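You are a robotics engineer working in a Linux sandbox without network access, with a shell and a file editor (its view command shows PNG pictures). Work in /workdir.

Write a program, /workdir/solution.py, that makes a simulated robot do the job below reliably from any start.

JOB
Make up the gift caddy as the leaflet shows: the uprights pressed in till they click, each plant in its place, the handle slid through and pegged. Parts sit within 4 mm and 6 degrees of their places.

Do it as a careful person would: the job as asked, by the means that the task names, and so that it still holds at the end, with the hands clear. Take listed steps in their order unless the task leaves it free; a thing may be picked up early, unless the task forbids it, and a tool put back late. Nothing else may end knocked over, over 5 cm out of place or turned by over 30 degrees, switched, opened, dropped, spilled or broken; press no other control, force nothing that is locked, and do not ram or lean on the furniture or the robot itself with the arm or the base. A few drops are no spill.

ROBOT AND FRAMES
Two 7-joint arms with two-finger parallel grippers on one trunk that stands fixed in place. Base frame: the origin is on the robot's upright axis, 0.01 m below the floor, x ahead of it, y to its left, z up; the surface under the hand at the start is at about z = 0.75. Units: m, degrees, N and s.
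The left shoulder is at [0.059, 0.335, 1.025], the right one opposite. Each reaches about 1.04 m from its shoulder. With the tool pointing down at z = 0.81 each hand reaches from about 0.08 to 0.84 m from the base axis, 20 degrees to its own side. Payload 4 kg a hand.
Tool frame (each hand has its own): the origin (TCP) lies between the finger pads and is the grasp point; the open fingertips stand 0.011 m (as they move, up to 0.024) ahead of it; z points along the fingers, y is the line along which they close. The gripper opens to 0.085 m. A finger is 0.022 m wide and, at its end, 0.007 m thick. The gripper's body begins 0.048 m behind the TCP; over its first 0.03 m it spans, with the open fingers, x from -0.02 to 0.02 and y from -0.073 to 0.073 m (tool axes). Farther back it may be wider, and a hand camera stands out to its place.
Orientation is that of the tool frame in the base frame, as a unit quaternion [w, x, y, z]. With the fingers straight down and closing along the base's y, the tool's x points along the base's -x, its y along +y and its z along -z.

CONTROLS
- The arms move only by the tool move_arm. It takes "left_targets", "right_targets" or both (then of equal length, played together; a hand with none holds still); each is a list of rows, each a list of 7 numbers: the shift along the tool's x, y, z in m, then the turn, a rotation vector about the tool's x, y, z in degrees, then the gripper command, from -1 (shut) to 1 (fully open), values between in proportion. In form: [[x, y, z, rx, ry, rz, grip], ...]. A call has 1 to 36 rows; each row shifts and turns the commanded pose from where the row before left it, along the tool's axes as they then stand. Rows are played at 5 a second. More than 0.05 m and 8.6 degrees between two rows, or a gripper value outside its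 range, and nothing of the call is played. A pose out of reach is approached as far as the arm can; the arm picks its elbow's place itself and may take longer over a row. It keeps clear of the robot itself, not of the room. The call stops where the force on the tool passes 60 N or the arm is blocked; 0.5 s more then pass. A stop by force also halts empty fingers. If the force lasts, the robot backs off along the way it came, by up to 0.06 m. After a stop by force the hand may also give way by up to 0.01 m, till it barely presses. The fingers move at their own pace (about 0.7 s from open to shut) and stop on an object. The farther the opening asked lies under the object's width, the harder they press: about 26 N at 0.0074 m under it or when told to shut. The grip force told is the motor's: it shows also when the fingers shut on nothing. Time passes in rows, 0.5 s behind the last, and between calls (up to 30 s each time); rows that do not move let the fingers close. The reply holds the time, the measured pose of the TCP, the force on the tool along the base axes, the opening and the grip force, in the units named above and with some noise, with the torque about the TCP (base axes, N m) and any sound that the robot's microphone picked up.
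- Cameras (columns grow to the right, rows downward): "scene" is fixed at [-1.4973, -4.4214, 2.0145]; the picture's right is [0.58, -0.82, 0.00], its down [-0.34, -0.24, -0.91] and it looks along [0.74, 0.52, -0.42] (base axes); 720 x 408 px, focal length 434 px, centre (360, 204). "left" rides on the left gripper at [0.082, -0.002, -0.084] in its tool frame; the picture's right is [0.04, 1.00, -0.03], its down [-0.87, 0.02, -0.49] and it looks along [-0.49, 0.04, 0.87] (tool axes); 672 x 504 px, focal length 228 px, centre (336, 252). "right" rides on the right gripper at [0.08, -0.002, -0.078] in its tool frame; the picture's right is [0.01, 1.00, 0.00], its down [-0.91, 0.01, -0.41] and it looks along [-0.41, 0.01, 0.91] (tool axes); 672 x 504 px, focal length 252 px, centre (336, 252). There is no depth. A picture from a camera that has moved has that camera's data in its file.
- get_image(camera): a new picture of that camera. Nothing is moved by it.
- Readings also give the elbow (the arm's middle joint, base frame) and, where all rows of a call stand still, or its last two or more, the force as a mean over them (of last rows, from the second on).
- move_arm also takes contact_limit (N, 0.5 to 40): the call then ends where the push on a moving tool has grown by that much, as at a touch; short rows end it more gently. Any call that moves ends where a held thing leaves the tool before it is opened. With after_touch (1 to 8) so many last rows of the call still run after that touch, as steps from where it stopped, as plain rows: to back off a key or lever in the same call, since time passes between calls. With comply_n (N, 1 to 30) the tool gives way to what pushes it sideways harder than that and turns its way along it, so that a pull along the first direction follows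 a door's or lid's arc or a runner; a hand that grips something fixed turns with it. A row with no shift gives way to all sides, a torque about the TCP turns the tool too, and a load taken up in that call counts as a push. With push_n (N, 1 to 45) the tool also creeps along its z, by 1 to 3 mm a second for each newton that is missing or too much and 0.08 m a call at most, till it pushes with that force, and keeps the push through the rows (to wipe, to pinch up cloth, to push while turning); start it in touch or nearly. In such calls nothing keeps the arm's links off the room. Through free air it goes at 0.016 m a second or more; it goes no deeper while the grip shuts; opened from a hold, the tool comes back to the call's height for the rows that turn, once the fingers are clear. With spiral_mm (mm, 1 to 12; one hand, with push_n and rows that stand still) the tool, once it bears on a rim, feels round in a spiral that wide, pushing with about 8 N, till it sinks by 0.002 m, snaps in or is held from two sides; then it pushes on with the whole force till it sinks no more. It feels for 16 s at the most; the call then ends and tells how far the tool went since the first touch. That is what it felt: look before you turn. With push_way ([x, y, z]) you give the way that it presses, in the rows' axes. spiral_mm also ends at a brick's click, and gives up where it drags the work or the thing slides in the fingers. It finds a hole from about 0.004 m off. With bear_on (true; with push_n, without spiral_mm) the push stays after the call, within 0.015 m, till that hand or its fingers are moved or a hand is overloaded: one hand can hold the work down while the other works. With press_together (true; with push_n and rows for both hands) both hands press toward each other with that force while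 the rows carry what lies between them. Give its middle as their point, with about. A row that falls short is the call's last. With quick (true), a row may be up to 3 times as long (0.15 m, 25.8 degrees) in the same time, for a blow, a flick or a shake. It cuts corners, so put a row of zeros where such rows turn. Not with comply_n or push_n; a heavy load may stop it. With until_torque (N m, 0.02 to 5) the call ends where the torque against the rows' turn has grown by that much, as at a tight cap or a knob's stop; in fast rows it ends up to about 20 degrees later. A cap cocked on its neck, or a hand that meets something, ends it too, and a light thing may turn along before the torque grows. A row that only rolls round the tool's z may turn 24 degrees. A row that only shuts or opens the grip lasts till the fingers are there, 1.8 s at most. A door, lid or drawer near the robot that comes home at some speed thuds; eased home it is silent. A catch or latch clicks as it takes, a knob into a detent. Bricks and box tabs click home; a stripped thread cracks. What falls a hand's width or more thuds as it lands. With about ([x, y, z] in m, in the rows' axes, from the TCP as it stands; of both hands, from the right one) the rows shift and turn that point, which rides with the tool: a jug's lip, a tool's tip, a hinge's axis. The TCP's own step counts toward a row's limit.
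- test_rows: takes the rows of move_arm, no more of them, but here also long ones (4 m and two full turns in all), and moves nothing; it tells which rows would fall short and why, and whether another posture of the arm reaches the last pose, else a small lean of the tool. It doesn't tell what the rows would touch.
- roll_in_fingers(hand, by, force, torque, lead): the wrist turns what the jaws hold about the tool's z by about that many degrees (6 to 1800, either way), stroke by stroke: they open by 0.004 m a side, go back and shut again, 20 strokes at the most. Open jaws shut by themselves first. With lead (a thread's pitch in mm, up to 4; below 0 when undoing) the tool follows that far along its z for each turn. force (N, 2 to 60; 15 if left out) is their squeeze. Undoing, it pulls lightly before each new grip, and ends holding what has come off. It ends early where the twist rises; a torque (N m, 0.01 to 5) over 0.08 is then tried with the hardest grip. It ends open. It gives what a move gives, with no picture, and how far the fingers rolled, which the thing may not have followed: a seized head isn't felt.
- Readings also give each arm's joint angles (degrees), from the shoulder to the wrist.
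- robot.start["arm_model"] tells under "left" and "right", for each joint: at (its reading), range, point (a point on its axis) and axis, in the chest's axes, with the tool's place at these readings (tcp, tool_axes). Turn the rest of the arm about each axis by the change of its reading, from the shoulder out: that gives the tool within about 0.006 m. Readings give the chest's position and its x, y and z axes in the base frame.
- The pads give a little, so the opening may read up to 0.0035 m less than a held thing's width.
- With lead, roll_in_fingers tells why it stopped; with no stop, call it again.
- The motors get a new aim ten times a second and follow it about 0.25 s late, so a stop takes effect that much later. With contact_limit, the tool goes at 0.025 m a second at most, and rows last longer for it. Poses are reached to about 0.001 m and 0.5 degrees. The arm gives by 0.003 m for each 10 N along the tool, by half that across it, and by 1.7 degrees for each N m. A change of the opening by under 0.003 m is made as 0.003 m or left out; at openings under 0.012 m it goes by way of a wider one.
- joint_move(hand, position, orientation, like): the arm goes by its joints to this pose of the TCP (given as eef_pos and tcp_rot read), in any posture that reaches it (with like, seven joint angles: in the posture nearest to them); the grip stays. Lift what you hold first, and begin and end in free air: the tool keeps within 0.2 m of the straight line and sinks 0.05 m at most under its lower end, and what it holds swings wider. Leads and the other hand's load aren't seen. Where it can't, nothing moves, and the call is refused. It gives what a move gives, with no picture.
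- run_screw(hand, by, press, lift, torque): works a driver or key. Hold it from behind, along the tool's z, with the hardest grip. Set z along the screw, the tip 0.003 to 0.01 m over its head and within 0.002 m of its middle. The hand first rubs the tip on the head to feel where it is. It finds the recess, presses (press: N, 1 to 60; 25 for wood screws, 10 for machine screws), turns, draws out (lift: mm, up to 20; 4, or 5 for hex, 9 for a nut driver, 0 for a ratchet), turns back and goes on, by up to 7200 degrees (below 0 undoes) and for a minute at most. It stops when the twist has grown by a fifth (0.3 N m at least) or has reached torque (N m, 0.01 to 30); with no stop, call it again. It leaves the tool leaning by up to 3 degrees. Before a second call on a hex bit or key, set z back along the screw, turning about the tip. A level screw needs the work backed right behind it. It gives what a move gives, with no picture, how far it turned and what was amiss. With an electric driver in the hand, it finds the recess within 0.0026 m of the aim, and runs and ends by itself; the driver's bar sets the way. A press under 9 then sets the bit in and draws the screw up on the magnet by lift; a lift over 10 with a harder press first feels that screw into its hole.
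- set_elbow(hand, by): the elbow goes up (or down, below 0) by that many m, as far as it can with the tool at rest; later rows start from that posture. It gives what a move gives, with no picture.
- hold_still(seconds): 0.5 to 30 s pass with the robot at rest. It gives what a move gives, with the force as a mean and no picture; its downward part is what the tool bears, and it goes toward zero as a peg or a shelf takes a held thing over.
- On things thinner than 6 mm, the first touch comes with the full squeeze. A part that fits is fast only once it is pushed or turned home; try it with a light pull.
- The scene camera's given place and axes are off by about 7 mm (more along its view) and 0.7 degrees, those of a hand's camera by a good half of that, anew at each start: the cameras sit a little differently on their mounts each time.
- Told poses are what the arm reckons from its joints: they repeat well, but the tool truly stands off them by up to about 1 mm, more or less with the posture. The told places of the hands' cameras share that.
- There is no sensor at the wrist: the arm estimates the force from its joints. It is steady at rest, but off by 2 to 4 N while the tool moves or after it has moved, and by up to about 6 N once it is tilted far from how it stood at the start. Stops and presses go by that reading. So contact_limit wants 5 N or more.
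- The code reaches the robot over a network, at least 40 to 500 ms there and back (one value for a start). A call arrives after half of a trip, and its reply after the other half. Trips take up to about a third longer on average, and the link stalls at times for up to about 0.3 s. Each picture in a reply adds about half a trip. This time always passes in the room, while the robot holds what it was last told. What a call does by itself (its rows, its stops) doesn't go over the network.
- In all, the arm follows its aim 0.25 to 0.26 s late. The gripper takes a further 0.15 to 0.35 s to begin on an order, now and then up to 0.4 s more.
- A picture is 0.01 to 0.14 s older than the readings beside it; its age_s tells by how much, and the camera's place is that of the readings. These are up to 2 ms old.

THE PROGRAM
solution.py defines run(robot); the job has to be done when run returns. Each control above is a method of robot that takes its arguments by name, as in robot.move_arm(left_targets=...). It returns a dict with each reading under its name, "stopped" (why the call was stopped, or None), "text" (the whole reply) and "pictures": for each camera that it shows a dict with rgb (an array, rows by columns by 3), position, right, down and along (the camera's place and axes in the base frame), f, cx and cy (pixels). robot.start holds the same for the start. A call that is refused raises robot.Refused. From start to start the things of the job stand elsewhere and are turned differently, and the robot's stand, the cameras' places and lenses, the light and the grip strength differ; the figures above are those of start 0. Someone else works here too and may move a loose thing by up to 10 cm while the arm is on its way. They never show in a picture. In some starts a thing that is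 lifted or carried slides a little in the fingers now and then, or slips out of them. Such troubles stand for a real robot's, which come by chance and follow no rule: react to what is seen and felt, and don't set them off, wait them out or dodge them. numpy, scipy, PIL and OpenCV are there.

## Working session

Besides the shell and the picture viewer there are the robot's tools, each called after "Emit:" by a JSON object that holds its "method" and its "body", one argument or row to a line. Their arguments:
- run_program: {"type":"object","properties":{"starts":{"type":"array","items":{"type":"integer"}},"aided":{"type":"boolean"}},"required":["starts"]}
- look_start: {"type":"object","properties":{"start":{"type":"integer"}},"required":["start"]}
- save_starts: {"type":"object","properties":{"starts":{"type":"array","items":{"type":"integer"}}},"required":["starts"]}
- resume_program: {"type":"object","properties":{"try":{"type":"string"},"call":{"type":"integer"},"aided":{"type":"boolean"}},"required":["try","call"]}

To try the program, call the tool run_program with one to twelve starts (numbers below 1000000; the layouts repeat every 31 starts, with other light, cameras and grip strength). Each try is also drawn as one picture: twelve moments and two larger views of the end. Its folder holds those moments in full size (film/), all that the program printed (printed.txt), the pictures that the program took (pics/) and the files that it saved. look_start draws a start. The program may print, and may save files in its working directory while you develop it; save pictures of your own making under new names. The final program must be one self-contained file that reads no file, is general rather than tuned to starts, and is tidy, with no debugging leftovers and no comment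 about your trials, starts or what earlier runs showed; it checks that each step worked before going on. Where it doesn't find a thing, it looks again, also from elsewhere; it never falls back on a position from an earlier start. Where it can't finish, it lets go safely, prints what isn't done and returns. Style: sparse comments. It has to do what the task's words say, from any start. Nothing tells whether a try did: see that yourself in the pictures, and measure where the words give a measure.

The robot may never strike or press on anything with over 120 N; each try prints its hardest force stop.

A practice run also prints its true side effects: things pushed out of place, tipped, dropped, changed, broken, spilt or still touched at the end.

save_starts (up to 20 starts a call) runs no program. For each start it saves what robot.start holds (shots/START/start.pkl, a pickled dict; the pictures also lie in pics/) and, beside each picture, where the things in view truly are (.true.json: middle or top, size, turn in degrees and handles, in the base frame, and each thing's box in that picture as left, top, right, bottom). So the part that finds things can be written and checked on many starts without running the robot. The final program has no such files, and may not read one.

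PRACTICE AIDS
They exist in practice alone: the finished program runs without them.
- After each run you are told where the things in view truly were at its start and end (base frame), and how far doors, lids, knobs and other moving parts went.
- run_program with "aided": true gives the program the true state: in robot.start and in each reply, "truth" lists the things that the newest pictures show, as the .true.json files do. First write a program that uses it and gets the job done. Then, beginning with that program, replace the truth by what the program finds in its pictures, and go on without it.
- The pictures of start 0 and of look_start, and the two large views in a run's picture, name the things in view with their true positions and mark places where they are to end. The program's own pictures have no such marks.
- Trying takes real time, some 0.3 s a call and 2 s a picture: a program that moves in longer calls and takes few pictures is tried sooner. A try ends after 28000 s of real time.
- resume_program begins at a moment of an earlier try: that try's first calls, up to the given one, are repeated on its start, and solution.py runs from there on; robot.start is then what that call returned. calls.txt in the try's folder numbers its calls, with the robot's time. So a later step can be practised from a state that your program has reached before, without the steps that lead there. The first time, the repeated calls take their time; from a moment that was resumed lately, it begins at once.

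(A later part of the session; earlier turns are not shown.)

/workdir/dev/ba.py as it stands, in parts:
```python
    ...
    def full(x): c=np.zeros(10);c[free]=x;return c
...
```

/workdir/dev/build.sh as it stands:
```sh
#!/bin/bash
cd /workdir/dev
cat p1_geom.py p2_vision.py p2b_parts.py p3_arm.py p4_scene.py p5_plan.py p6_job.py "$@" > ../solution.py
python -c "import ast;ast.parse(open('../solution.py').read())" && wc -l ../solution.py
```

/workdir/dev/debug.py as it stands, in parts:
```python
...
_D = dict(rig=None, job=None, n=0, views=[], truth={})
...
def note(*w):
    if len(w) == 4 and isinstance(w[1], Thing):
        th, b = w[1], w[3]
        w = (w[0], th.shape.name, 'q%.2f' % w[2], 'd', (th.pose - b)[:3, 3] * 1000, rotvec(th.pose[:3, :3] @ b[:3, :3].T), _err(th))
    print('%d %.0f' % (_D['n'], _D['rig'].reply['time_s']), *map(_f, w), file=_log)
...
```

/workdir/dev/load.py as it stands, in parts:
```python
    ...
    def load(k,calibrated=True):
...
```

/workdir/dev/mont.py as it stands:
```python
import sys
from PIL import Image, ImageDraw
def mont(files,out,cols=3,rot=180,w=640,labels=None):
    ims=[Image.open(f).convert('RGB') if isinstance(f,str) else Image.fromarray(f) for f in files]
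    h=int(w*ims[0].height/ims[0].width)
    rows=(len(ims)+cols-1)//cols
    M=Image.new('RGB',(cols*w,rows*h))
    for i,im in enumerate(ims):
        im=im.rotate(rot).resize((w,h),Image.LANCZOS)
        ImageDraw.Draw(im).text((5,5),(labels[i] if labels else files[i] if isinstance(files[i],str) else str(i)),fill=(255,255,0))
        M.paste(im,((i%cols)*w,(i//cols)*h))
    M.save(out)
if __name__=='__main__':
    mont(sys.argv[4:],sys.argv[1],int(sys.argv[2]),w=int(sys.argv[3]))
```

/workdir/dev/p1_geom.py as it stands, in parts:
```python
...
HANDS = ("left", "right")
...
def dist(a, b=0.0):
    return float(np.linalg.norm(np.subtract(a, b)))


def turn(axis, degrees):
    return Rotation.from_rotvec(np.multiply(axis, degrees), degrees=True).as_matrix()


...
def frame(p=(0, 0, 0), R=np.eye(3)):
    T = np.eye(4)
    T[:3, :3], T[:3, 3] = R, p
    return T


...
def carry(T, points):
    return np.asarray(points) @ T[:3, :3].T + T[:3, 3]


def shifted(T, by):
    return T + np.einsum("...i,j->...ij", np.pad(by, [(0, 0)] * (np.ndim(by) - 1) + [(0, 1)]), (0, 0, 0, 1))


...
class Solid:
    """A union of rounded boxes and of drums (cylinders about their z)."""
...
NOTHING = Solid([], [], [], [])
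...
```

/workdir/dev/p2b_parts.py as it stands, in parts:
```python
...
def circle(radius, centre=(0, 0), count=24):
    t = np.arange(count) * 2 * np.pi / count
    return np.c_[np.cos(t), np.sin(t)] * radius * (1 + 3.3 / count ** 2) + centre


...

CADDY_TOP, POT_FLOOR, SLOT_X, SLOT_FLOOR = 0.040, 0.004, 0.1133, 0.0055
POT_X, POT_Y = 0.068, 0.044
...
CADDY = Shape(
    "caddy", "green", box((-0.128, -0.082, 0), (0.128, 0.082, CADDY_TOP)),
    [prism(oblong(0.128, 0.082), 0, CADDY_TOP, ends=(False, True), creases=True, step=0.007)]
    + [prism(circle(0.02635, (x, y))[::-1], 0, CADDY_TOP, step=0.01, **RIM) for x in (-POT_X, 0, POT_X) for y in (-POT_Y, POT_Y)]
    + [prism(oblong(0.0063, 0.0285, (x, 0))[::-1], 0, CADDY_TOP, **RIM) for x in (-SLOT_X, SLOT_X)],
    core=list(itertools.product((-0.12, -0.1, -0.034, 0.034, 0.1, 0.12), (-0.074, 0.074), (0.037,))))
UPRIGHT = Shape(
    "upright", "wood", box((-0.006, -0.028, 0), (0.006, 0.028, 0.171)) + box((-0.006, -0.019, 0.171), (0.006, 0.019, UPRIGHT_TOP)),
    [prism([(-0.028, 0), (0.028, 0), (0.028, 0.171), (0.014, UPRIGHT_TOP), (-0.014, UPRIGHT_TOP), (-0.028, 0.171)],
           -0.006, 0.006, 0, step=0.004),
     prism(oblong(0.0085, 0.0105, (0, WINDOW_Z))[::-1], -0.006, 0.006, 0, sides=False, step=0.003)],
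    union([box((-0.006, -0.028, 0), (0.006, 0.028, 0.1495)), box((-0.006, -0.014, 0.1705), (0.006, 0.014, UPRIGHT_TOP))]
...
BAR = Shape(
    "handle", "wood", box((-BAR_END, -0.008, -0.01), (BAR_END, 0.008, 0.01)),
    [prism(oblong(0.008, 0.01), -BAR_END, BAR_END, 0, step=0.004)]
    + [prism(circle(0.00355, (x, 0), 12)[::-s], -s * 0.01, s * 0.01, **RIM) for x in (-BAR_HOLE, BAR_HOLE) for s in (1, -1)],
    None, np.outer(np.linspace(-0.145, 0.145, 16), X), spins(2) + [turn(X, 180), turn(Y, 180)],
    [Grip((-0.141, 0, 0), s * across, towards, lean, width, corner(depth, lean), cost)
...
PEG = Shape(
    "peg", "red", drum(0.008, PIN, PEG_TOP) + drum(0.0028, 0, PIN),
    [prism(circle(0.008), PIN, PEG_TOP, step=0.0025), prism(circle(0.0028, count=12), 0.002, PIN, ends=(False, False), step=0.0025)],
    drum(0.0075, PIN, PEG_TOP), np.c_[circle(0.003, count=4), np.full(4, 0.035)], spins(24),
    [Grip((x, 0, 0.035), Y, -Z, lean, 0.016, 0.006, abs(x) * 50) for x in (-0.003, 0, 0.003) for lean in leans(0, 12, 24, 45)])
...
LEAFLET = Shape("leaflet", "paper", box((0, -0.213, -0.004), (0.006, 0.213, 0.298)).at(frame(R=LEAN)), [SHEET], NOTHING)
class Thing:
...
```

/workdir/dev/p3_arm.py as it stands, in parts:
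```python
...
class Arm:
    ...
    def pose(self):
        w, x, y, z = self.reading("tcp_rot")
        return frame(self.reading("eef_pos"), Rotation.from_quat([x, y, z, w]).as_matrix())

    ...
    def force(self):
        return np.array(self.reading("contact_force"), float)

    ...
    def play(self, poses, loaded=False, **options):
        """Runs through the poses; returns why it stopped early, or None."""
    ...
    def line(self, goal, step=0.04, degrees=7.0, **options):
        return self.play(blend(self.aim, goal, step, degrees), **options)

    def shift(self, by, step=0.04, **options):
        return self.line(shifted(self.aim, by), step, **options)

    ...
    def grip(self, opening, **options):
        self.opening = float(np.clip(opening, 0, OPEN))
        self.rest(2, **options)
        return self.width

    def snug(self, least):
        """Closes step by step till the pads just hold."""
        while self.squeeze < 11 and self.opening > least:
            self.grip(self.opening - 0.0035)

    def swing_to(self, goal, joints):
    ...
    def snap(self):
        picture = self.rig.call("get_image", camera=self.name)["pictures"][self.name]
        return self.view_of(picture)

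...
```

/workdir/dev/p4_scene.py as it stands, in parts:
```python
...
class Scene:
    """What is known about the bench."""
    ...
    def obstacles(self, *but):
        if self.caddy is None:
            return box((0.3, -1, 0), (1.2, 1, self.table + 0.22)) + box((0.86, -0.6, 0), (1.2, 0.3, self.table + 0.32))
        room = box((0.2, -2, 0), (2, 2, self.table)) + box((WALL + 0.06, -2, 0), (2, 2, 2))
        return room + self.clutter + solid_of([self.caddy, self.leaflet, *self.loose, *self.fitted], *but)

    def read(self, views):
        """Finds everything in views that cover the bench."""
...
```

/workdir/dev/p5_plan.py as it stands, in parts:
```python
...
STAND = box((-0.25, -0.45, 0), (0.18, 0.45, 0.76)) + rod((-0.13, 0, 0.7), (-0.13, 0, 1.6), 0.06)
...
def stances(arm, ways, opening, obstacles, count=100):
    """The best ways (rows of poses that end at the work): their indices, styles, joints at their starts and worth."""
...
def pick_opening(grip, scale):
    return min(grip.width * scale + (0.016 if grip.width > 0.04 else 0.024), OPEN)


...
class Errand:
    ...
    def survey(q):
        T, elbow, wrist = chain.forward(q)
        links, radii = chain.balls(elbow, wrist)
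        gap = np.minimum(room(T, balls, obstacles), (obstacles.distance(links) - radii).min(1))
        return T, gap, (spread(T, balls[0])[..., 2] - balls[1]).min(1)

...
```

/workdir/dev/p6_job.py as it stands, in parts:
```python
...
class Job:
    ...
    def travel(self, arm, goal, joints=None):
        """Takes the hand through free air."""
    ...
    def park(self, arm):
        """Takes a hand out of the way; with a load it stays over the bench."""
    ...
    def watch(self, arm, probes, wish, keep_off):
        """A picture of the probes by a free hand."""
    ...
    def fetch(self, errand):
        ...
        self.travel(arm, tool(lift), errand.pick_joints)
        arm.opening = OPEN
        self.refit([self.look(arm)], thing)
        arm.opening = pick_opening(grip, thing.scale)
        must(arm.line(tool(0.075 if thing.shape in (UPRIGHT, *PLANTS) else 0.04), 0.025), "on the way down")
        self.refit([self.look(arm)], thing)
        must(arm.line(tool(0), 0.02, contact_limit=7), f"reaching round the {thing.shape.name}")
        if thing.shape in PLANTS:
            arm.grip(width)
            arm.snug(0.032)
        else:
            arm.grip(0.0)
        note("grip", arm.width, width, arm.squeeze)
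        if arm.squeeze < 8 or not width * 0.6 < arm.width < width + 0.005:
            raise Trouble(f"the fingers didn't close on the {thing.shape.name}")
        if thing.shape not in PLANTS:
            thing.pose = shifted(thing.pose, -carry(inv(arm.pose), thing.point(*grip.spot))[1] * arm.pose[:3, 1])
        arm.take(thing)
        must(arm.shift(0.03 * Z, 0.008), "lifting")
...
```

View /tmp/m.png

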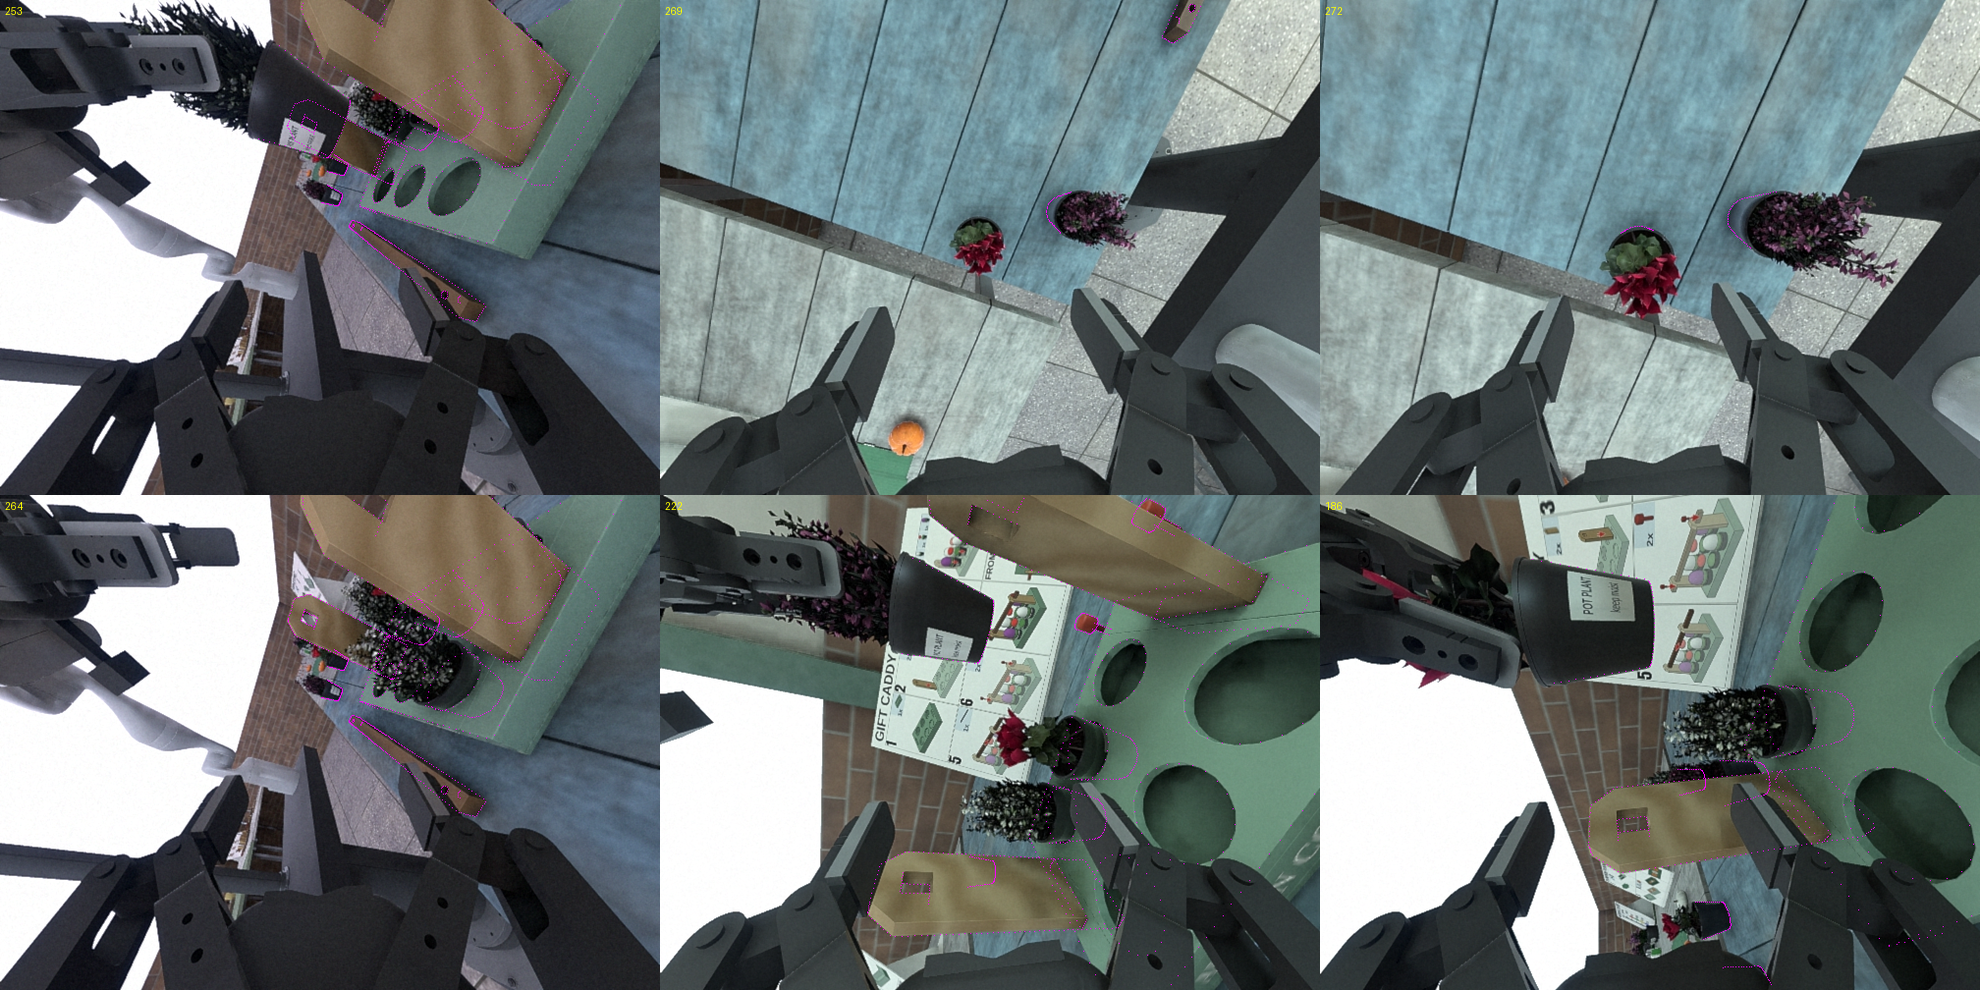

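```bash
cd /workdir/dev; python - <<'E'
import re
def sub(f,a,b):
    s=open(f).read(); assert s.count(a)==1,(f,a,s.count(a)); open(f,'w').write(s.replace(a,b))
sub('p2b_parts.py','0.040, 0.004, 0.1133, 0.0055','0.040, 0.006, 0.1133, 0.0055')
sub('p3_arm.py','''        """Closes step by step till the pads just hold."""
        while self.squeeze < 11 and self.opening > least:
            self.grip(self.opening - 0.0035)
''','''        """Closes step by step till the pads hold, short of their full force."""
        while self.width - self.opening < 0.003 and self.opening > least:
            self.grip(self.opening - 0.0031)
            note("snug", self.opening * 1000, self.width * 1000, self.squeeze)
''')
sub('p6_job.py','''            arm.grip(width)
            arm.snug(0.032)''','''            arm.grip(width)
            note("snug", arm.opening * 1000, arm.width * 1000, arm.squeeze)
            arm.snug(0.03)''')
E
cat > /workdir/dev/ed.py <<'E'
def sub(f,a,b):
    f='/workdir/dev/'+f; s=open(f).read(); assert s.count(a)==1,(f,a[:60],s.count(a)); open(f,'w').write(s.replace(a,b))
E
./build.sh debug.py
```

```text
1609 ../solution.py
```

Emit:
{"method": "run_program", "body": {
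  "starts": [1,8,5,9],
  "aided": true
}}

```text
start 1: the program ran to its end; ended at 265 s after 159 calls; force stops 0; side effects: none; picture: runs/019_start1/film.png
truly, at the start (base frame, m): plant caddy middle [0.61, -0.206, 0.753], turned -93.0 degrees; mini heather middle [0.44, 0.011, 0.802], turned -22.0 degrees; mini cyclamen middle [0.604, -0.006, 0.792], turned 125.0 degrees; mini heather middle [0.698, 0.142, 0.8], turned -165.0 degrees; mini heather middle [0.807, 0.125, 0.8], turned -145.0 degrees; mini cyclamen middle [0.498, 0.122, 0.792], turned 52.0 degrees; mini heather middle [0.748, -0.032, 0.802], turned -16.0 degrees; handle peg middle [0.491, -0.299, 0.755], turned -123.0 degrees; handle peg middle [0.6, -0.457, 0.755], turned -27.0 degrees; handle bar middle [0.44, -0.33, 0.744], turned -97.0 degrees; handle upright middle [0.524, -0.45, 0.83], turned -108.0 degrees; handle upright middle [0.506, -0.512, 0.83], turned 74.0 degrees; parts holder middle [0.504, -0.522, 0.747], turned -106.0 degrees
truly, at the end (base frame, m): plant caddy middle [0.61, -0.205, 0.753], turned -93.0 degrees; mini heather middle [0.44, 0.011, 0.802], turned -22.0 degrees; mini cyclamen middle [0.604, -0.006, 0.792], turned 125.0 degrees; mini heather middle [0.573, 0.213, 0.762], turned -122.0 degrees; mini heather middle [0.807, 0.125, 0.8], turned -145.0 degrees; mini cyclamen middle [0.498, 0.122, 0.792], turned 52.0 degrees; mini heather middle [0.748, -0.032, 0.802], turned -16.0 degrees; handle peg middle [0.491, -0.299, 0.755], turned -123.0 degrees; handle peg middle [0.6, -0.457, 0.755], turned -27.0 degrees; handle bar middle [0.44, -0.33, 0.744], turned -97.0 degrees; handle upright middle [0.617, -0.094, 0.833], turned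 -93.0 degrees; handle upright middle [0.604, -0.317, 0.833], turned 87.0 degrees; leaflet middle [0.926, -0.201, 0.858], turned -89.0 degrees; baby pumpkin middle [0.676, 0.551, 0.755], turned -19.0 degrees; baby pumpkin middle [0.504, 0.616, 0.752], turned 33.0 degrees; card punnet right front ear middle [0.532, 0.733, 0.735], turned to 0.0 degrees (shut 90.0, open 0.0)
truly, parts that move: card punnet right front ear turns from 90 (shut) to 0 (open) degrees: 0 at the start, 0 to 0 on the way, 0 at the end; card punnet right inner wall turns from 90 (shut) to 0 (open) degrees: -0 at the start, -0 to -0 on the way, -0 at the end; card punnet right wall top turns from 90 (shut) to 0 (open) degrees: -0 at the start, -0 to -0 on the way, -0 at the end
Not done: lifting: stopped in row 1 (right hand): the held thing left the tool; the commanded pose is now the measured one

start 8: the program ran to its end; ended at 580 s after 228 calls; force stops 0; side effects: caddy plant0 is still touched; picture: runs/019_start8/film.png
truly, at the start (base frame, m): plant caddy middle [0.568, -0.139, 0.75], turned -83.0 degrees; mini heather middle [0.631, 0.057, 0.8], turned -45.0 degrees; mini cyclamen middle [0.527, 0.342, 0.789], turned 71.0 degrees; mini heather middle [0.559, 0.045, 0.797], turned 40.0 degrees; mini heather middle [0.748, 0.23, 0.797], turned -6.0 degrees; mini cyclamen middle [0.584, 0.203, 0.789], turned -59.0 degrees; mini heather middle [0.437, 0.266, 0.8], turned 21.0 degrees; handle peg middle [0.68, -0.322, 0.752], turned 147.0 degrees; handle peg middle [0.709, -0.239, 0.752], turned 132.0 degrees; handle bar middle [0.436, -0.118, 0.74], turned -85.0 degrees; handle upright middle [0.545, -0.396, 0.829], turned 83.0 degrees; handle upright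 middle [0.536, -0.461, 0.829], turned 83.0 degrees; parts holder middle [0.535, -0.471, 0.743], turned -97.0 degrees; leaflet middle [0.917, -0.163, 0.871], turned -72.0 degrees
truly, at the end (base frame, m): plant caddy middle [0.568, -0.139, 0.75], turned -83.0 degrees; mini heather middle [0.62, -0.202, 0.956], turned -128.0 degrees; mini cyclamen middle [0.527, 0.342, 0.789], turned 71.0 degrees; mini heather middle [0.605, -0.064, 0.804], turned -44.0 degrees; mini heather middle [0.748, 0.23, 0.797], turned -6.0 degrees; mini cyclamen middle [0.612, -0.133, 0.796], turned -38.0 degrees; mini heather middle [0.437, 0.266, 0.8], turned 21.0 degrees; handle peg middle [0.709, -0.239, 0.752], turned 132.0 degrees; handle bar middle [0.436, -0.118, 0.74], turned -85.0 degrees; handle upright middle [0.554, -0.026, 0.831], turned 97.0 degrees; handle upright middle [0.583, -0.252, 0.831], turned 97.0 degrees; leaflet middle [0.917, -0.163, 0.871], turned -72.0 degrees; parts holder middle [0.535, -0.471, 0.743], turned -97.0 degrees; card punnet right front ear middle [0.423, 0.827, 0.732], turned to 0.0 degrees (shut 90.0, open 0.0); baby pumpkin middle [0.489, 0.691, 0.749], turned 60.0 degrees; card punnet right inner wall middle [0.507, 0.768, 0.732], turned to -0.0 degrees (shut 90.0, open 0.0)
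truly, parts that move: card punnet right front ear turns from 90 (shut) to 0 (open) degrees: 0 at the start, 0 to 0 on the way, 0 at the end; card punnet right inner wall turns from 90 (shut) to 0 (open) degrees: -0 at the start, -0 to -0 on the way, -0 at the end; card punnet right outer wall turns from 90 (shut) to 0 (open) degrees: 0 at the start, 0 to 0 on the way, 0 at the end; card punnet right wall top turns from 90 (shut) to 0 (open) degrees: -0 at the start, -0 to -0 on the way, -0 at the end
Not done: no view of the work

start 5: the program ran to its end; ended at 485 s after 242 calls; force stops 0; side effects: caddy plant4 is still touched; picture: runs/019_start5/film.png
truly, at the start (base frame, m): plant caddy middle [0.532, -0.196, 0.753], turned 86.0 degrees; mini heather middle [0.666, 0.136, 0.806], turned 52.0 degrees; mini cyclamen middle [0.497, 0.081, 0.795], turned -98.0 degrees; mini heather middle [0.553, 0.019, 0.803], turned 137.0 degrees; mini heather middle [0.683, 0.216, 0.803], turned 109.0 degrees; mini cyclamen middle [0.395, 0.076, 0.795], turned 10.0 degrees; mini heather middle [0.492, 0.192, 0.806], turned 60.0 degrees; handle peg middle [0.407, -0.66, 0.755], turned 146.0 degrees; handle peg middle [0.455, -0.613, 0.755], turned -52.0 degrees; handle bar middle [0.401, -0.133, 0.743], turned 75.0 degrees; handle upright middle [0.62, -0.406, 0.837], turned 53.0 degrees; handle upright middle [0.578, -0.461, 0.837], turned 53.0 degrees; parts holder middle [0.572, -0.469, 0.746], turned -127.0 degrees
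truly, at the end (base frame, m): plant caddy middle [0.532, -0.195, 0.753], turned 86.0 degrees; mini heather middle [0.666, 0.136, 0.806], turned 52.0 degrees; mini cyclamen middle [0.497, 0.081, 0.795], turned -98.0 degrees; mini heather middle [0.582, -0.127, 0.81], turned 117.0 degrees; mini heather middle [0.683, 0.216, 0.803], turned 109.0 degrees; mini cyclamen middle [0.578, -0.198, 0.951], turned -54.0 degrees; mini heather middle [0.575, -0.271, 0.812], turned -34.0 degrees; handle bar middle [0.401, -0.133, 0.743], turned 75.0 degrees; handle upright middle [0.54, -0.075, 0.839], turned 86.0 degrees; handle upright middle [0.524, -0.316, 0.839], turned 86.0 degrees; leaflet middle [0.862, -0.158, 0.872], turned -105.0 degrees; parts holder middle [0.572, -0.469, 0.746], turned -127.0 degrees; card punnet right front ear middle [0.525, 0.788, 0.733], turned to 0.0 degrees (shut 90.0, open 0.0)
truly, parts that move: card punnet right front ear turns from 90 (shut) to 0 (open) degrees: 0 at the start, 0 to 0 on the way, 0 at the end
Not done: no view of the work

start 9: the program ran to its end; ended at 347 s after 153 calls; force stops 0; side effects: caddy plant0 is still touched; picture: runs/019_start9/film.png
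truly, at the start (base frame, m): plant caddy middle [0.655, -0.126, 0.753], turned 94.0 degrees; mini heather middle [0.686, 0.151, 0.805], turned 75.0 degrees; mini cyclamen middle [0.494, 0.12, 0.794], turned 71.0 degrees; mini heather middle [0.598, 0.111, 0.802], turned 154.0 degrees; mini heather middle [0.633, 0.321, 0.802], turned 177.0 degrees; mini cyclamen middle [0.69, 0.057, 0.794], turned -81.0 degrees; mini heather middle [0.719, 0.262, 0.805], turned 178.0 degrees; handle peg middle [0.53, -0.53, 0.754], turned 10.0 degrees; handle peg middle [0.607, -0.373, 0.754], turned -66.0 degrees; handle bar middle [0.49, -0.135, 0.742], turned -86.0 degrees; handle upright middle [0.713, -0.327, 0.835], turned 89.0 degrees; handle upright middle [0.711, -0.396, 0.835], turned 89.0 degrees
truly, at the end (base frame, m): plant caddy middle [0.655, -0.126, 0.753], turned 94.0 degrees; mini heather middle [0.705, -0.195, 0.961], turned 4.0 degrees; mini cyclamen middle [0.494, 0.12, 0.794], turned 71.0 degrees; mini heather middle [0.598, 0.111, 0.802], turned 154.0 degrees; mini heather middle [0.633, 0.321, 0.802], turned 177.0 degrees; mini heather middle [0.719, 0.262, 0.805], turned 178.0 degrees; handle peg middle [0.53, -0.53, 0.754], turned 10.0 degrees; handle peg middle [0.607, -0.373, 0.754], turned -66.0 degrees; handle bar middle [0.49, -0.135, 0.742], turned -86.0 degrees; handle upright middle [0.647, -0.007, 0.837], turned 94.0 degrees; handle upright middle [0.663, -0.246, 0.837], turned 94.0 degrees; parts holder middle [0.711, -0.406, 0.745], turned -91.0 degrees; leaflet middle [0.995, -0.191, 0.854], turned -91.0 degrees; baby pumpkin middle [0.479, 0.677, 0.75], turned 20.0 degrees; card punnet right front ear middle [0.513, 0.829, 0.733],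 turned to 0.0 degrees (shut 90.0, open 0.0)
truly, parts that move: card punnet right front ear turns from 90 (shut) to 0 (open) degrees: 0 at the start, 0 to 0 on the way, 0 at the end; card punnet right inner wall turns from 90 (shut) to 0 (open) degrees: -0 at the start, -0 to -0 on the way, -0 at the end
Not done: the caddy isn't where it was
```

```bash
cd /workdir/runs; for k in 1 8 5 9; do echo == $k; awk '/PLAN.*(heather|cyclamen)/{p=1} p' 019_start$k/log.txt | grep -v "poise\|miss\|refit [wpr]" | uniq -c | cut -c5-170 | grep "snug\|\*\|TROU\|PLAN\|in hand\|caddy q0.[0-5]\|END" | tail -28; done
```

```text
== 1
  1 143 237 PLAN right white heather [698.5 143.4] w53 lean 36 short 0 worth 6.0 seat [-68.0 44.0 6.0]
  1 154 259 snug 52.25 52.4 0.1
  1 155 260 snug 49.15 49.9 1
  1 156 262 snug 46.05 48.8 18.7
  1 157 262 snug 42.95 48.8 19.1
  1 159 265  * move_arm stopped in row 1 (right hand): the held thing left the tool; the commanded pose is now the measured one None
  1 159 265 TROUBLE lifting: stopped in row 1 (right hand): the held thing left the tool; the commanded pose is now the measured one
  1 159 265 END cpu 33.31 11000000000
== 8
  1 138 356 PLAN right white heather [560.1 44.6] w53 lean 0 short 0 worth 6.3 seat [-68.0 44.0 6.0]
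  1 149 386 snug 53.56 53.1 0.1
  1 150 388 snug 50.46 50.7 1.5
  1 151 390 snug 47.36 50.7 17.7
  1 161 411 in hand white heather q0.86 d [-0.8 -0.7 0.3] [-0.1 -0.3 0.0] err [-0.4 -0.1 0.6] tilt 0
  1 172 429 PLAN right red cyclamen [584.9 202.9] w53 lean 24 short 0 worth 6.2 seat [0.0 44.0 6.0]
  1 181 453 snug 53.56 53.1 0
  1 182 454 snug 50.46 50.4 0.1
  1 183 456  * move_arm stopped in row 2 (right hand): the held thing left the tool; the commanded pose is now the measured one None
  1 183 456 snug 47.36 48.3 1.4
  1 184 458 snug 44.26 48.3 15.7
  1 194 482 in hand red cyclamen q0.97 d [-1.2 0.2 0.6] [0.4 -0.7 -0.3] err [-0.8 -0.9 0.3] tilt 0
  1 205 500 PLAN right purple heather [629.9 56.7] w53 lean -12 short 0 worth 6.3 seat [68.0 44.0 6.0]
  1 216 528 snug 53.56 53.1 0.2
  1 217 530 snug 50.46 50.4 0.1
  1 218 532 snug 47.36 49.2 29
  1 219 533 snug 44.26 49.2 18.1
  1 225 544 TROUBLE the left hand didn't get through: no free way
  1 225 544 TROUBLE the left hand didn't get through: no free way
  1 228 544 TROUBLE the left hand didn't get through: refused: it found no way there; nothing moved
  1 228 544 TROUBLE the left hand didn't get through: no free way
  1 228 544 TROUBLE no view of the work
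  1 228 544 END cpu 161.7 11110000000
== 5
  1 153 297 PLAN right purple heather [492.5 191.9] w53 lean -12 short 0 worth 6.3 seat [68.0 44.0 6.0]
  1 164 335 snug 56.62 57.1 0.1
  1 165 336 snug 53.52 54.1 0
  1 166 337 snug 50.42 52.7 18.5
  1 167 338 snug 47.32 52.7 18.1
  1 178 363 in hand purple heather q0.92 d [-1.5 -0.5 0.6] [-0.4 0.4 -0.1] err [0.7 -0.1 0.5] tilt 0
  1 189 378 PLAN right white heather [555.4 19.2] w53 lean 0 short 0 worth 6.7 seat [-68.0 44.0 6.0]
  1 199 408 snug 56.62 56.8 0.1
  1 200 409 snug 53.52 56.1 18.1
  1 201 410 snug 50.42 56.1 18.1
  1 213 433 in hand white heather q0.87 d [1.2 1.5 1.3] [0.7 -0.7 -0.0] err [-0.9 -1.0 0.7] tilt 0
  1 223 446 PLAN right red cyclamen [396.6 76.5] w53 lean 0 short 0 worth 6.6 seat [0.0 44.0 6.0]
  1 233 472 snug 56.62 56.4 0
  1 234 474 snug 53.52 53 0
  1 235 475 snug 50.42 52.7 18.5
  1 236 476 snug 47.32 52.7 18.4
  1 242 485 TROUBLE the left hand didn't get through: no free way
  1 242 485 TROUBLE the left hand didn't get through: no free way
  1 242 485 TROUBLE the left hand didn't get through: no free way
  1 242 485 TROUBLE the left hand didn't get through: no free way
  1 242 485 TROUBLE no view of the work
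  1 242 485 END cpu 152.7 11101000000
== 9
  1 134 309 PLAN right purple heather [686.9 153.8] w53 lean 36 short 0 worth 5.3 seat [68.0 44.0 6.0]
  1 145 334 snug 56.18 56.3 0.2
  1 146 336 snug 53.08 54.1 39.5
  1 147 337  * move_arm stopped in row 1 (right hand): the held thing left the tool; the commanded pose is now the measured one None
  1 147 337 snug 49.98 54.4 16.1
  1 153 346 refit caddy q0.00 d [0.0 0.0 0.0] [0.0 0.0 0.0] err [0.7 0.8 -0.8] tilt 0
  1 153 346 TROUBLE the caddy isn't where it was
  1 153 346 END cpu 122.3 11000000000
```

```bash
cd /workdir/dev; cat > e9.py <<'E'


import pickle
def load_scene(k):
    d=pickle.load(open(f'/workdir/data/scene{k}.pkl','rb')); S=Scene(); S.table,S.scale=d['table'],d['scale']
    shapes={s.name:s for s in [CADDY,LEAFLET,UPRIGHT,BAR,PEG,*PLANTS]}
    th=[Thing(shapes[n],p,s) for n,p,s in d['things']]; S.caddy,S.leaflet,S.loose=th[0],th[1],th[2:]; S.clutter=Solid(*d['clutter']); return S
def run(robot):
    for h in HANDS: robot.start.setdefault('pictures',{})[h]=robot.get_image(camera=h)['pictures'][h]
    job=Job(robot); job.scene=load_scene(1); _D['rig']=job.rig
    for s in job.scene.seats[:2]: s.filled=True
    L,R=job.arms; R.opening=0.05225
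    plant=min(job.scene.loose,key=lambda t:dist(t.pose[:2,3],R.pose[:2,3]))
    probes=carry(plant.pose,np.c_[circle(0.02,count=4),np.full(4,0.13)])
    ax=R.pose[:3,1]
    job.watch(L,probes,lambda d:3*np.abs(d@ax)-3-d[:,2],NOTHING)
    def st(tag):
        L.snap(); T=min((t for t in job.rig.reply['truth'] if 'heather' in t['name']),key=lambda t:dist(t['centre'][:2],R.pose[:2,3]))
        note(tag,R.opening*1000,R.width*1000,R.squeeze,R.force,np.array(T['centre'])*1000,T.get('tilt'),T.get('turn'))
    st('open')
    for w in (0.04915,0.04605,0.04295):
        R.grip(w); st('grip')
    for i in range(4):
        R.shift(0.003*Z); st('up')
    pickle.dump(_D['views'], open('views.pkl', 'wb'))
E
./build.sh debug.py e9.py; sed -n 150,156p ../runs/019_start1/calls.txt
```

```text
1634 ../solution.py
150 253.1 s move_arm
151 253.9 s move_arm
152 253.9 s get_image
153 257.7 s move_arm
154 259.1 s move_arm
155 260.1 s move_arm
156 261.5 s move_arm
```

Emit:
{"method": "resume_program", "body": {
  "try": "019_start1",
  "call": 154,
  "aided": true
}}

```text
start 1: the program ran to its end; ended at 278 s after 20 calls; force stops 0; side effects: none; picture: runs/020_start1/film.png
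truly, at the start (base frame, m): plant caddy middle [0.61, -0.206, 0.753], turned -93.0 degrees; mini heather middle [0.44, 0.011, 0.802], turned -22.0 degrees; mini cyclamen middle [0.604, -0.006, 0.792], turned 125.0 degrees; mini heather middle [0.698, 0.142, 0.8], turned -165.0 degrees; mini heather middle [0.807, 0.125, 0.8], turned -145.0 degrees; mini cyclamen middle [0.498, 0.122, 0.792], turned 52.0 degrees; mini heather middle [0.748, -0.032, 0.802], turned -16.0 degrees; handle peg middle [0.491, -0.299, 0.755], turned -123.0 degrees; handle peg middle [0.6, -0.457, 0.755], turned -27.0 degrees; handle bar middle [0.44, -0.33, 0.744], turned -97.0 degrees; handle upright middle [0.524, -0.45, 0.83], turned -108.0 degrees; handle upright middle [0.506, -0.512, 0.83], turned 74.0 degrees; parts holder middle [0.504, -0.522, 0.747], turned -106.0 degrees
truly, at the end (base frame, m): plant caddy middle [0.61, -0.205, 0.753], turned -93.0 degrees; mini heather middle [0.44, 0.011, 0.802], turned -22.0 degrees; mini cyclamen middle [0.604, -0.006, 0.792], turned 125.0 degrees; mini heather middle [0.695, 0.141, 0.8], turned -146.0 degrees; mini heather middle [0.807, 0.125, 0.8], turned -145.0 degrees; mini cyclamen middle [0.498, 0.122, 0.792], turned 52.0 degrees; mini heather middle [0.748, -0.032, 0.802], turned -16.0 degrees; handle peg middle [0.491, -0.299, 0.755], turned -123.0 degrees; handle bar middle [0.44, -0.33, 0.744], turned -97.0 degrees; handle upright middle [0.617, -0.094, 0.833], turned -93.0 degrees; handle upright middle [0.604, -0.317, 0.833], turned 87.0 degrees; baby pumpkin middle [0.676, 0.551, 0.755], turned -19.0 degrees; leaflet middle [0.926, -0.201, 0.858], turned -89.0 degrees
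truly, parts that move: card punnet right front ear turns from 90 (shut) to 0 (open) degrees: 0 at the start, 0 to 0 on the way, 0 at the end; card punnet right inner wall turns from 90 (shut) to 0 (open) degrees: -0 at the start, -0 to -0 on the way, -0 at the end; card punnet right wall top turns from 90 (shut) to 0 (open) degrees: -0 at the start, -0 to -0 on the way, -0 at the end
```

```bash
cd /workdir/dev; cat ../runs/020_start1/log.txt | cut -c1-150; cat > /tmp/c.py <<'E'
import pickle,cv2,sys,numpy as np
sys.path.insert(0,'/workdir/dev')
from mont import mont
D=pickle.load(open(f'/workdir/runs/{sys.argv[1]}/views.pkl','rb'))
ims=[cv2.imdecode(D[int(i)]['png'],1) for i in sys.argv[2:]]
ims=[cv2.resize(i[100:400,186:486],None,fx=2,fy=2,interpolation=cv2.INTER_CUBIC) for i in ims]
mont(ims,'/tmp/m.png',3,w=600,labels=sys.argv[2:],rot=0)
E
python /tmp/c.py 020_start1 1 4 8
```

```text
3 269 watch left [-25.2 137.5 12.9]
4 269 open 52.25 52.4 0.1 [1.0 3.4 -0.4] [697.0 143.0 800.0] 0 None
6 270 grip 49.15 49.9 1.6 [1.0 3.4 -0.3] [696.0 143.0 800.0] 0 None
8 272 grip 46.05 49.2 16.6 [0.7 4.2 -0.5] [696.0 143.0 800.0] 0 None
10 273 grip 42.95 49.2 16.9 [0.8 4.1 -0.5] [696.0 143.0 800.0] 0 None
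12 274 up 42.95 47.1 16.9 [0.8 2.9 -1.5] [695.0 141.0 801.0] 1 None
13 276  * move_arm stopped in row 1 (right hand): the held thing left the tool; the commanded pose is now the measured one None
14 276 up 42.95 52 0.1 [1.9 2.9 -0.5] [695.0 141.0 800.0] 0 None
16 276 up 42.95 43.2 0 [0.6 1.7 0.2] [695.0 141.0 800.0] 0 None
18 278 up 42.95 43.2 0.2 [0.2 2.2 0.1] [695.0 141.0 800.0] 0 None
```

View /tmp/m.png

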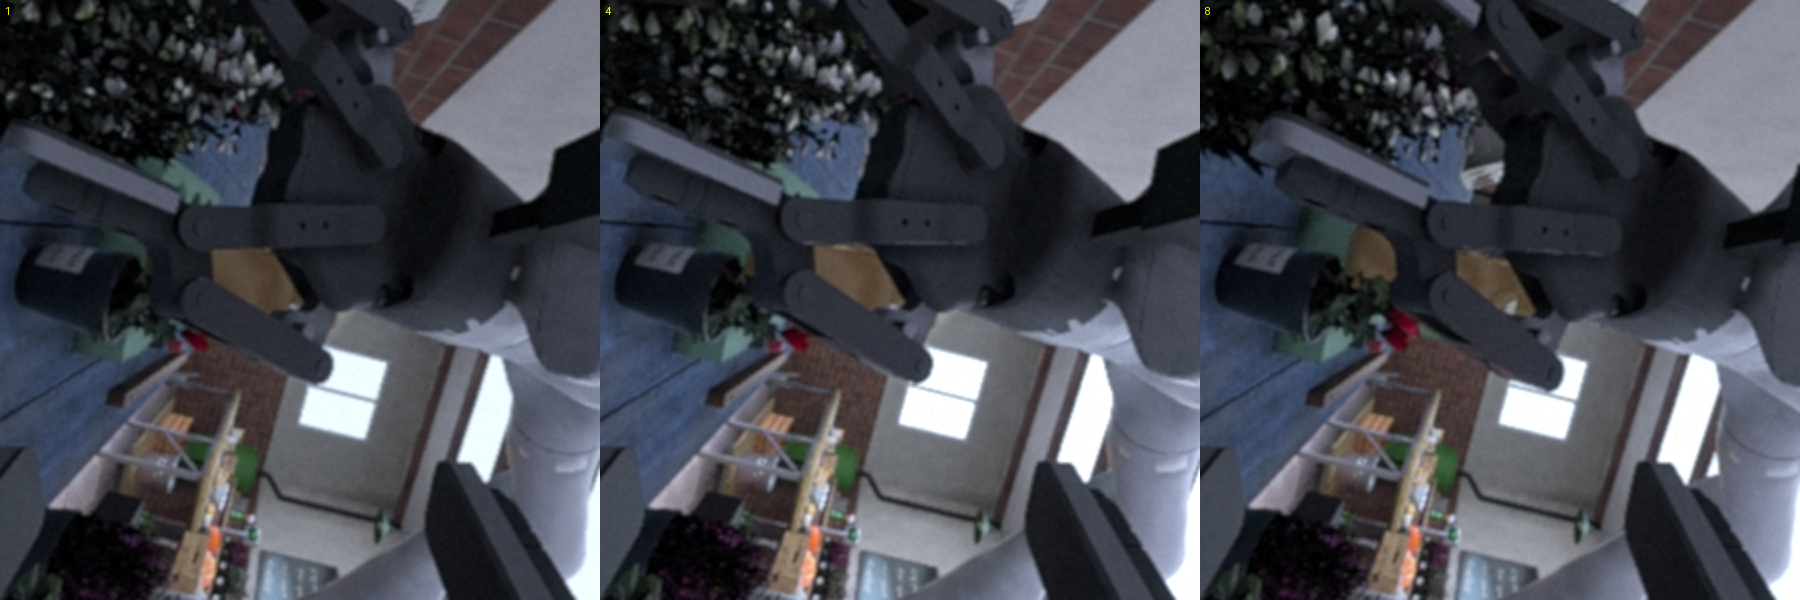

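```bash
cd /workdir/dev; python - <<'E'
s=open('e9.py').read()
i=s.index("    st('open')")
s=s[:i]+'''    st('open')
    home=R.aim
    for k in range(6):
        if k<3:
            R.grip(0.052); R.snug(0.03)
        else: R.grip(0.0)
        st('grip')
        for i in range(3):
            why=R.shift(0.003*Z); note('w',R.width*1000,R.squeeze); st('up')
            if why: note(job.rig.reply['text'][:600]); break
        R.line(home,0.005); R.grip(0.069); st('open')
    pickle.dump(_D['views'], open('views.pkl', 'wb'))
'''
s=s.replace("T.get('turn')","T.get('yaw',T.get('turned',list(T)[:9]))")
open('e9.py','w').write(s)
E
./build.sh debug.py e9.py
```

```text
1640 ../solution.py
```

Emit:
{"method": "resume_program", "body": {
  "try": "019_start1",
  "call": 154,
  "aided": true
}}

```text
start 1: the program ran to its end; ended at 328 s after 82 calls; force stops 0; side effects: none; picture: runs/021_start1/film.png
truly, at the start (base frame, m): plant caddy middle [0.61, -0.206, 0.753], turned -93.0 degrees; mini heather middle [0.44, 0.011, 0.802], turned -22.0 degrees; mini cyclamen middle [0.604, -0.006, 0.792], turned 125.0 degrees; mini heather middle [0.698, 0.142, 0.8], turned -165.0 degrees; mini heather middle [0.807, 0.125, 0.8], turned -145.0 degrees; mini cyclamen middle [0.498, 0.122, 0.792], turned 52.0 degrees; mini heather middle [0.748, -0.032, 0.802], turned -16.0 degrees; handle peg middle [0.491, -0.299, 0.755], turned -123.0 degrees; handle peg middle [0.6, -0.457, 0.755], turned -27.0 degrees; handle bar middle [0.44, -0.33, 0.744], turned -97.0 degrees; handle upright middle [0.524, -0.45, 0.83], turned -108.0 degrees; handle upright middle [0.506, -0.512, 0.83], turned 74.0 degrees; parts holder middle [0.504, -0.522, 0.747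], turned -106.0 degrees
truly, at the end (base frame, m): plant caddy middle [0.61, -0.205, 0.753], turned -93.0 degrees; mini heather middle [0.44, 0.011, 0.802], turned -22.0 degrees; mini cyclamen middle [0.604, -0.006, 0.792], turned 125.0 degrees; mini heather middle [0.696, 0.143, 0.8], turned -145.0 degrees; mini heather middle [0.807, 0.125, 0.8], turned -145.0 degrees; mini cyclamen middle [0.498, 0.122, 0.792], turned 52.0 degrees; mini heather middle [0.748, -0.032, 0.802], turned -16.0 degrees; handle bar middle [0.44, -0.33, 0.744], turned -97.0 degrees; handle upright middle [0.617, -0.094, 0.833], turned -93.0 degrees; handle upright middle [0.604, -0.317, 0.833], turned 87.0 degrees; baby pumpkin middle [0.676, 0.551, 0.755], turned -19.0 degrees; leaflet middle [0.926, -0.201, 0.858], turned -89.0 degrees
truly, parts that move: card punnet right front ear turns from 90 (shut) to 0 (open) degrees: 0 at the start, 0 to 0 on the way, 0 at the end
```

```bash
cd /workdir/dev; cat ../runs/021_start1/log.txt | cut -c1-130 | grep -v snug
```

```text
3 269 watch left [-25.5 137.7 11.7]
4 269 open 52.25 52.4 0.1 [1.2 3.7 0.6] [697.0 143.0 800.0] 0 -164
8 273 grip 45.8 48.8 17 [0.9 4.0 0.8] [696.0 143.0 800.0] 0 -162
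9 274 w 47.6 17.6
10 274 up 45.8 47.6 17.6 [1.1 2.2 -0.4] [696.0 142.0 801.0] 2 -158
11 275 w 47.6 17.6
12 275 up 45.8 47.6 17.6 [1.6 2.0 -2.2] [695.0 142.0 804.0] 2 -158
13 276 w 47.6 18.1
14 276 up 45.8 47.6 18.1 [1.9 2.6 -0.7] [695.0 142.0 808.0] 2 -158
15 277  * move_arm stopped in row 2 (right hand): the held thing left the tool; the commanded pose is now the measured one None
17 279 open 69 68.8 0 [0.9 2.4 1.6] [695.0 142.0 800.0] 0 -146
23 285 grip 39.6 43.7 17.2 [0.8 2.4 1.9] [695.0 142.0 800.0] 0 -146
24 286 w 43.7 17.5
25 286 up 39.6 43.7 17.5 [0.2 4.4 -0.8] [695.0 142.0 803.0] 0 -146
26 287 w 43.7 17.5
27 287 up 39.6 43.7 17.5 [0.3 3.8 0.5] [695.0 142.0 805.0] 0 -146
28 288 w 43.7 16.8
29 288 up 39.6 43.7 16.8 [-0.3 1.4 -0.9] [695.0 142.0 809.0] 0 -146
32 291 open 69 68.8 0.1 [1.4 2.2 -0.7] [696.0 142.0 800.0] 0 -145
38 298 grip 39.6 43.7 18 [1.4 1.9 -0.7] [696.0 142.0 800.0] 0 -145
39 299 w 43.7 17.2
40 299 up 39.6 43.7 17.2 [2.5 2.1 0.1] [696.0 142.0 802.0] 0 -145
41 300 w 43.7 17
42 300 up 39.6 43.7 17 [3.5 0.9 -1.9] [696.0 142.0 805.0] 0 -145
43 301 w 43.7 17.6
44 301 up 39.6 43.7 17.6 [2.9 0.6 -1.7] [696.0 142.0 808.0] 0 -145
47 304 open 69 68.8 0 [3.0 -0.6 2.0] [696.0 142.0 800.0] 0 -145
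49 306 grip 0 43.7 31.7 [3.0 -0.4 1.9] [696.0 142.0 800.0] 0 -145
50 307 w 43.7 32.3
51 307 up 0 43.7 32.3 [2.2 1.1 0.4] [696.0 142.0 802.0] 0 -145
52 308 w 43.7 31.8
53 308 up 0 43.7 31.8 [1.2 0.7 0.6] [696.0 142.0 806.0] 0 -145
54 309 w 43.7 31.7
55 309 up 0 43.7 31.7 [3.1 0.2 -1.5] [696.0 142.0 808.0] 0 -145
58 312 open 69 69.2 0.1 [0.5 0.9 -0.2] [696.0 142.0 800.0] 0 -145
60 314 grip 0 43.7 32.7 [0.6 1.0 -0.1] [696.0 143.0 800.0] 0 -145
61 315 w 43.7 32.7
62 315 up 0 43.7 32.7 [0.7 0.2 0.0] [696.0 142.0 802.0] 0 -145
63 316 w 43.7 33.2
64 316 up 0 43.7 33.2 [0.2 2.5 -1.7] [696.0 143.0 805.0] 0 -145
65 317 w 43.7 32.4
66 317 up 0 43.7 32.4 [-1.2 2.2 0.1] [696.0 143.0 808.0] 0 -145
69 320 open 69 69.2 0.2 [2.4 1.7 -0.2] [697.0 143.0 800.0] 0 -145
71 322 grip 0 43.7 31.9 [2.2 1.8 0.2] [696.0 143.0 800.0] 0 -144
72 323 w 43.7 32.5
73 323 up 0 43.7 32.5 [0.9 1.8 0.1] [696.0 143.0 802.0] 0 -144
74 324 w 43.7 32.4
75 324 up 0 43.7 32.4 [0.5 1.5 -1.0] [696.0 143.0 805.0] 0 -144
76 325 w 43.7 32.3
77 325 up 0 43.7 32.3 [0.3 0.4 0.1] [696.0 143.0 808.0] 0 -144
80 328 open 69 69.2 0.1 [0.3 1.2 1.9] [696.0 143.0 800.0] 0 -145
```

```bash
cd /workdir/dev; cat > e10.py <<'E'


def run(robot):
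    job=Job(robot); S=job.scene; _D['rig']=job.rig
    for arm in job.arms: arm.shift((1.1-arm.pose[2,3])*Z)
    job.survey(); L,R=job.arms; job.park(R)
    rng=np.random.default_rng(int(S.table*1e5))
    def tr(p):
        T=[t for t in job.rig.reply['truth'] if 'mini' in t['name']]
        return min(T,key=lambda t:dist(t['centre'][:2],p[:2])) if T else None
    n=0
    for rep in range(4):
      for plant in [t for t in S.loose if t.shape in PLANTS]:
        mode=['bed','shut','bedshut'][(n+rep)%3]; n+=1
        lean=rng.choice([0,12,-12,24,-24,36,-36]); g=next(g for g in plant.shape.grips if g.lean==lean)
        poses=plant.pose@np.array(plant.shape.turns)@g.pose(plant.scale)
        way,style,q,worth=stances(L,np.stack([shifted(poses,0.15*Z),poses],1),pick_opening(g,plant.scale),S.obstacles(plant)+STAND)
        if not len(way): continue
        k=rng.integers(min(len(way),40)); goal=poses[way[k]]
        try: job.travel(L,shifted(goal,0.15*Z),q[k])
        except Trouble: continue
        L.grip(pick_opening(g,plant.scale)); L.snap(); t0=tr(plant.pose[:3,3])
        if not t0 or t0['tilt']>5: continue
        d=np.r_[t0['centre'][:2]-plant.pose[:2,3],0]; plant.pose=shifted(plant.pose,d); goal=shifted(goal,d)
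        L.line(goal,0.02); W=[]
        def w(): W.append(L.width*1000)
        def snug():
            for _ in range(6):
                if L.squeeze>11 and L.width-L.opening>0.0035: break
                L.grip(min(L.width,L.opening+0.003)-0.0062 if L.squeeze>11 else L.opening-0.0055)
        if mode=='bed': L.grip(g.width*plant.scale); snug()
        else: L.grip(0.0)
        w(); F=0
        if 'bed' in mode:
            for _ in range(2):
                L.shift(-0.003*Z,0.002,loaded=True); F=max(F,L.force[2]); L.shift(0.003*Z,loaded=True)
                if mode=='bed': snug()
                w()
        t1=tr(plant.pose[:3,3]); h=L.aim; why=L.shift(0.03*Z,0.008); w()
        for _ in range(3):
            why=why or L.play([shifted(h,0.03*Z+0.012*np.array(v))@frame(R=turn(Z,a)) for v,a in (((1,0,0),4),((0,1,1),0),((-1,0,0),-4),((0,-1,1),0),((0,0,0),0))]*3); w()
        t2=tr(plant.pose[:3,3])
        note('T',mode,plant.shape.name,lean,np.array(W),'F',F,'tilt',t1['tilt'],t2['tilt'],'slip',30-(t2['centre'][2]-t1['centre'][2])*1000,'turn',t0.get('yaw'),t2.get('yaw'),'LOST' if why else '')
        if not why: L.line(h,0.008)
        L.grip(pick_opening(g,plant.scale)); L.shift(0.15*Z,0.025)
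    print('ok')
E
./build.sh debug.py e10.py
```

```text
1655 ../solution.py
```

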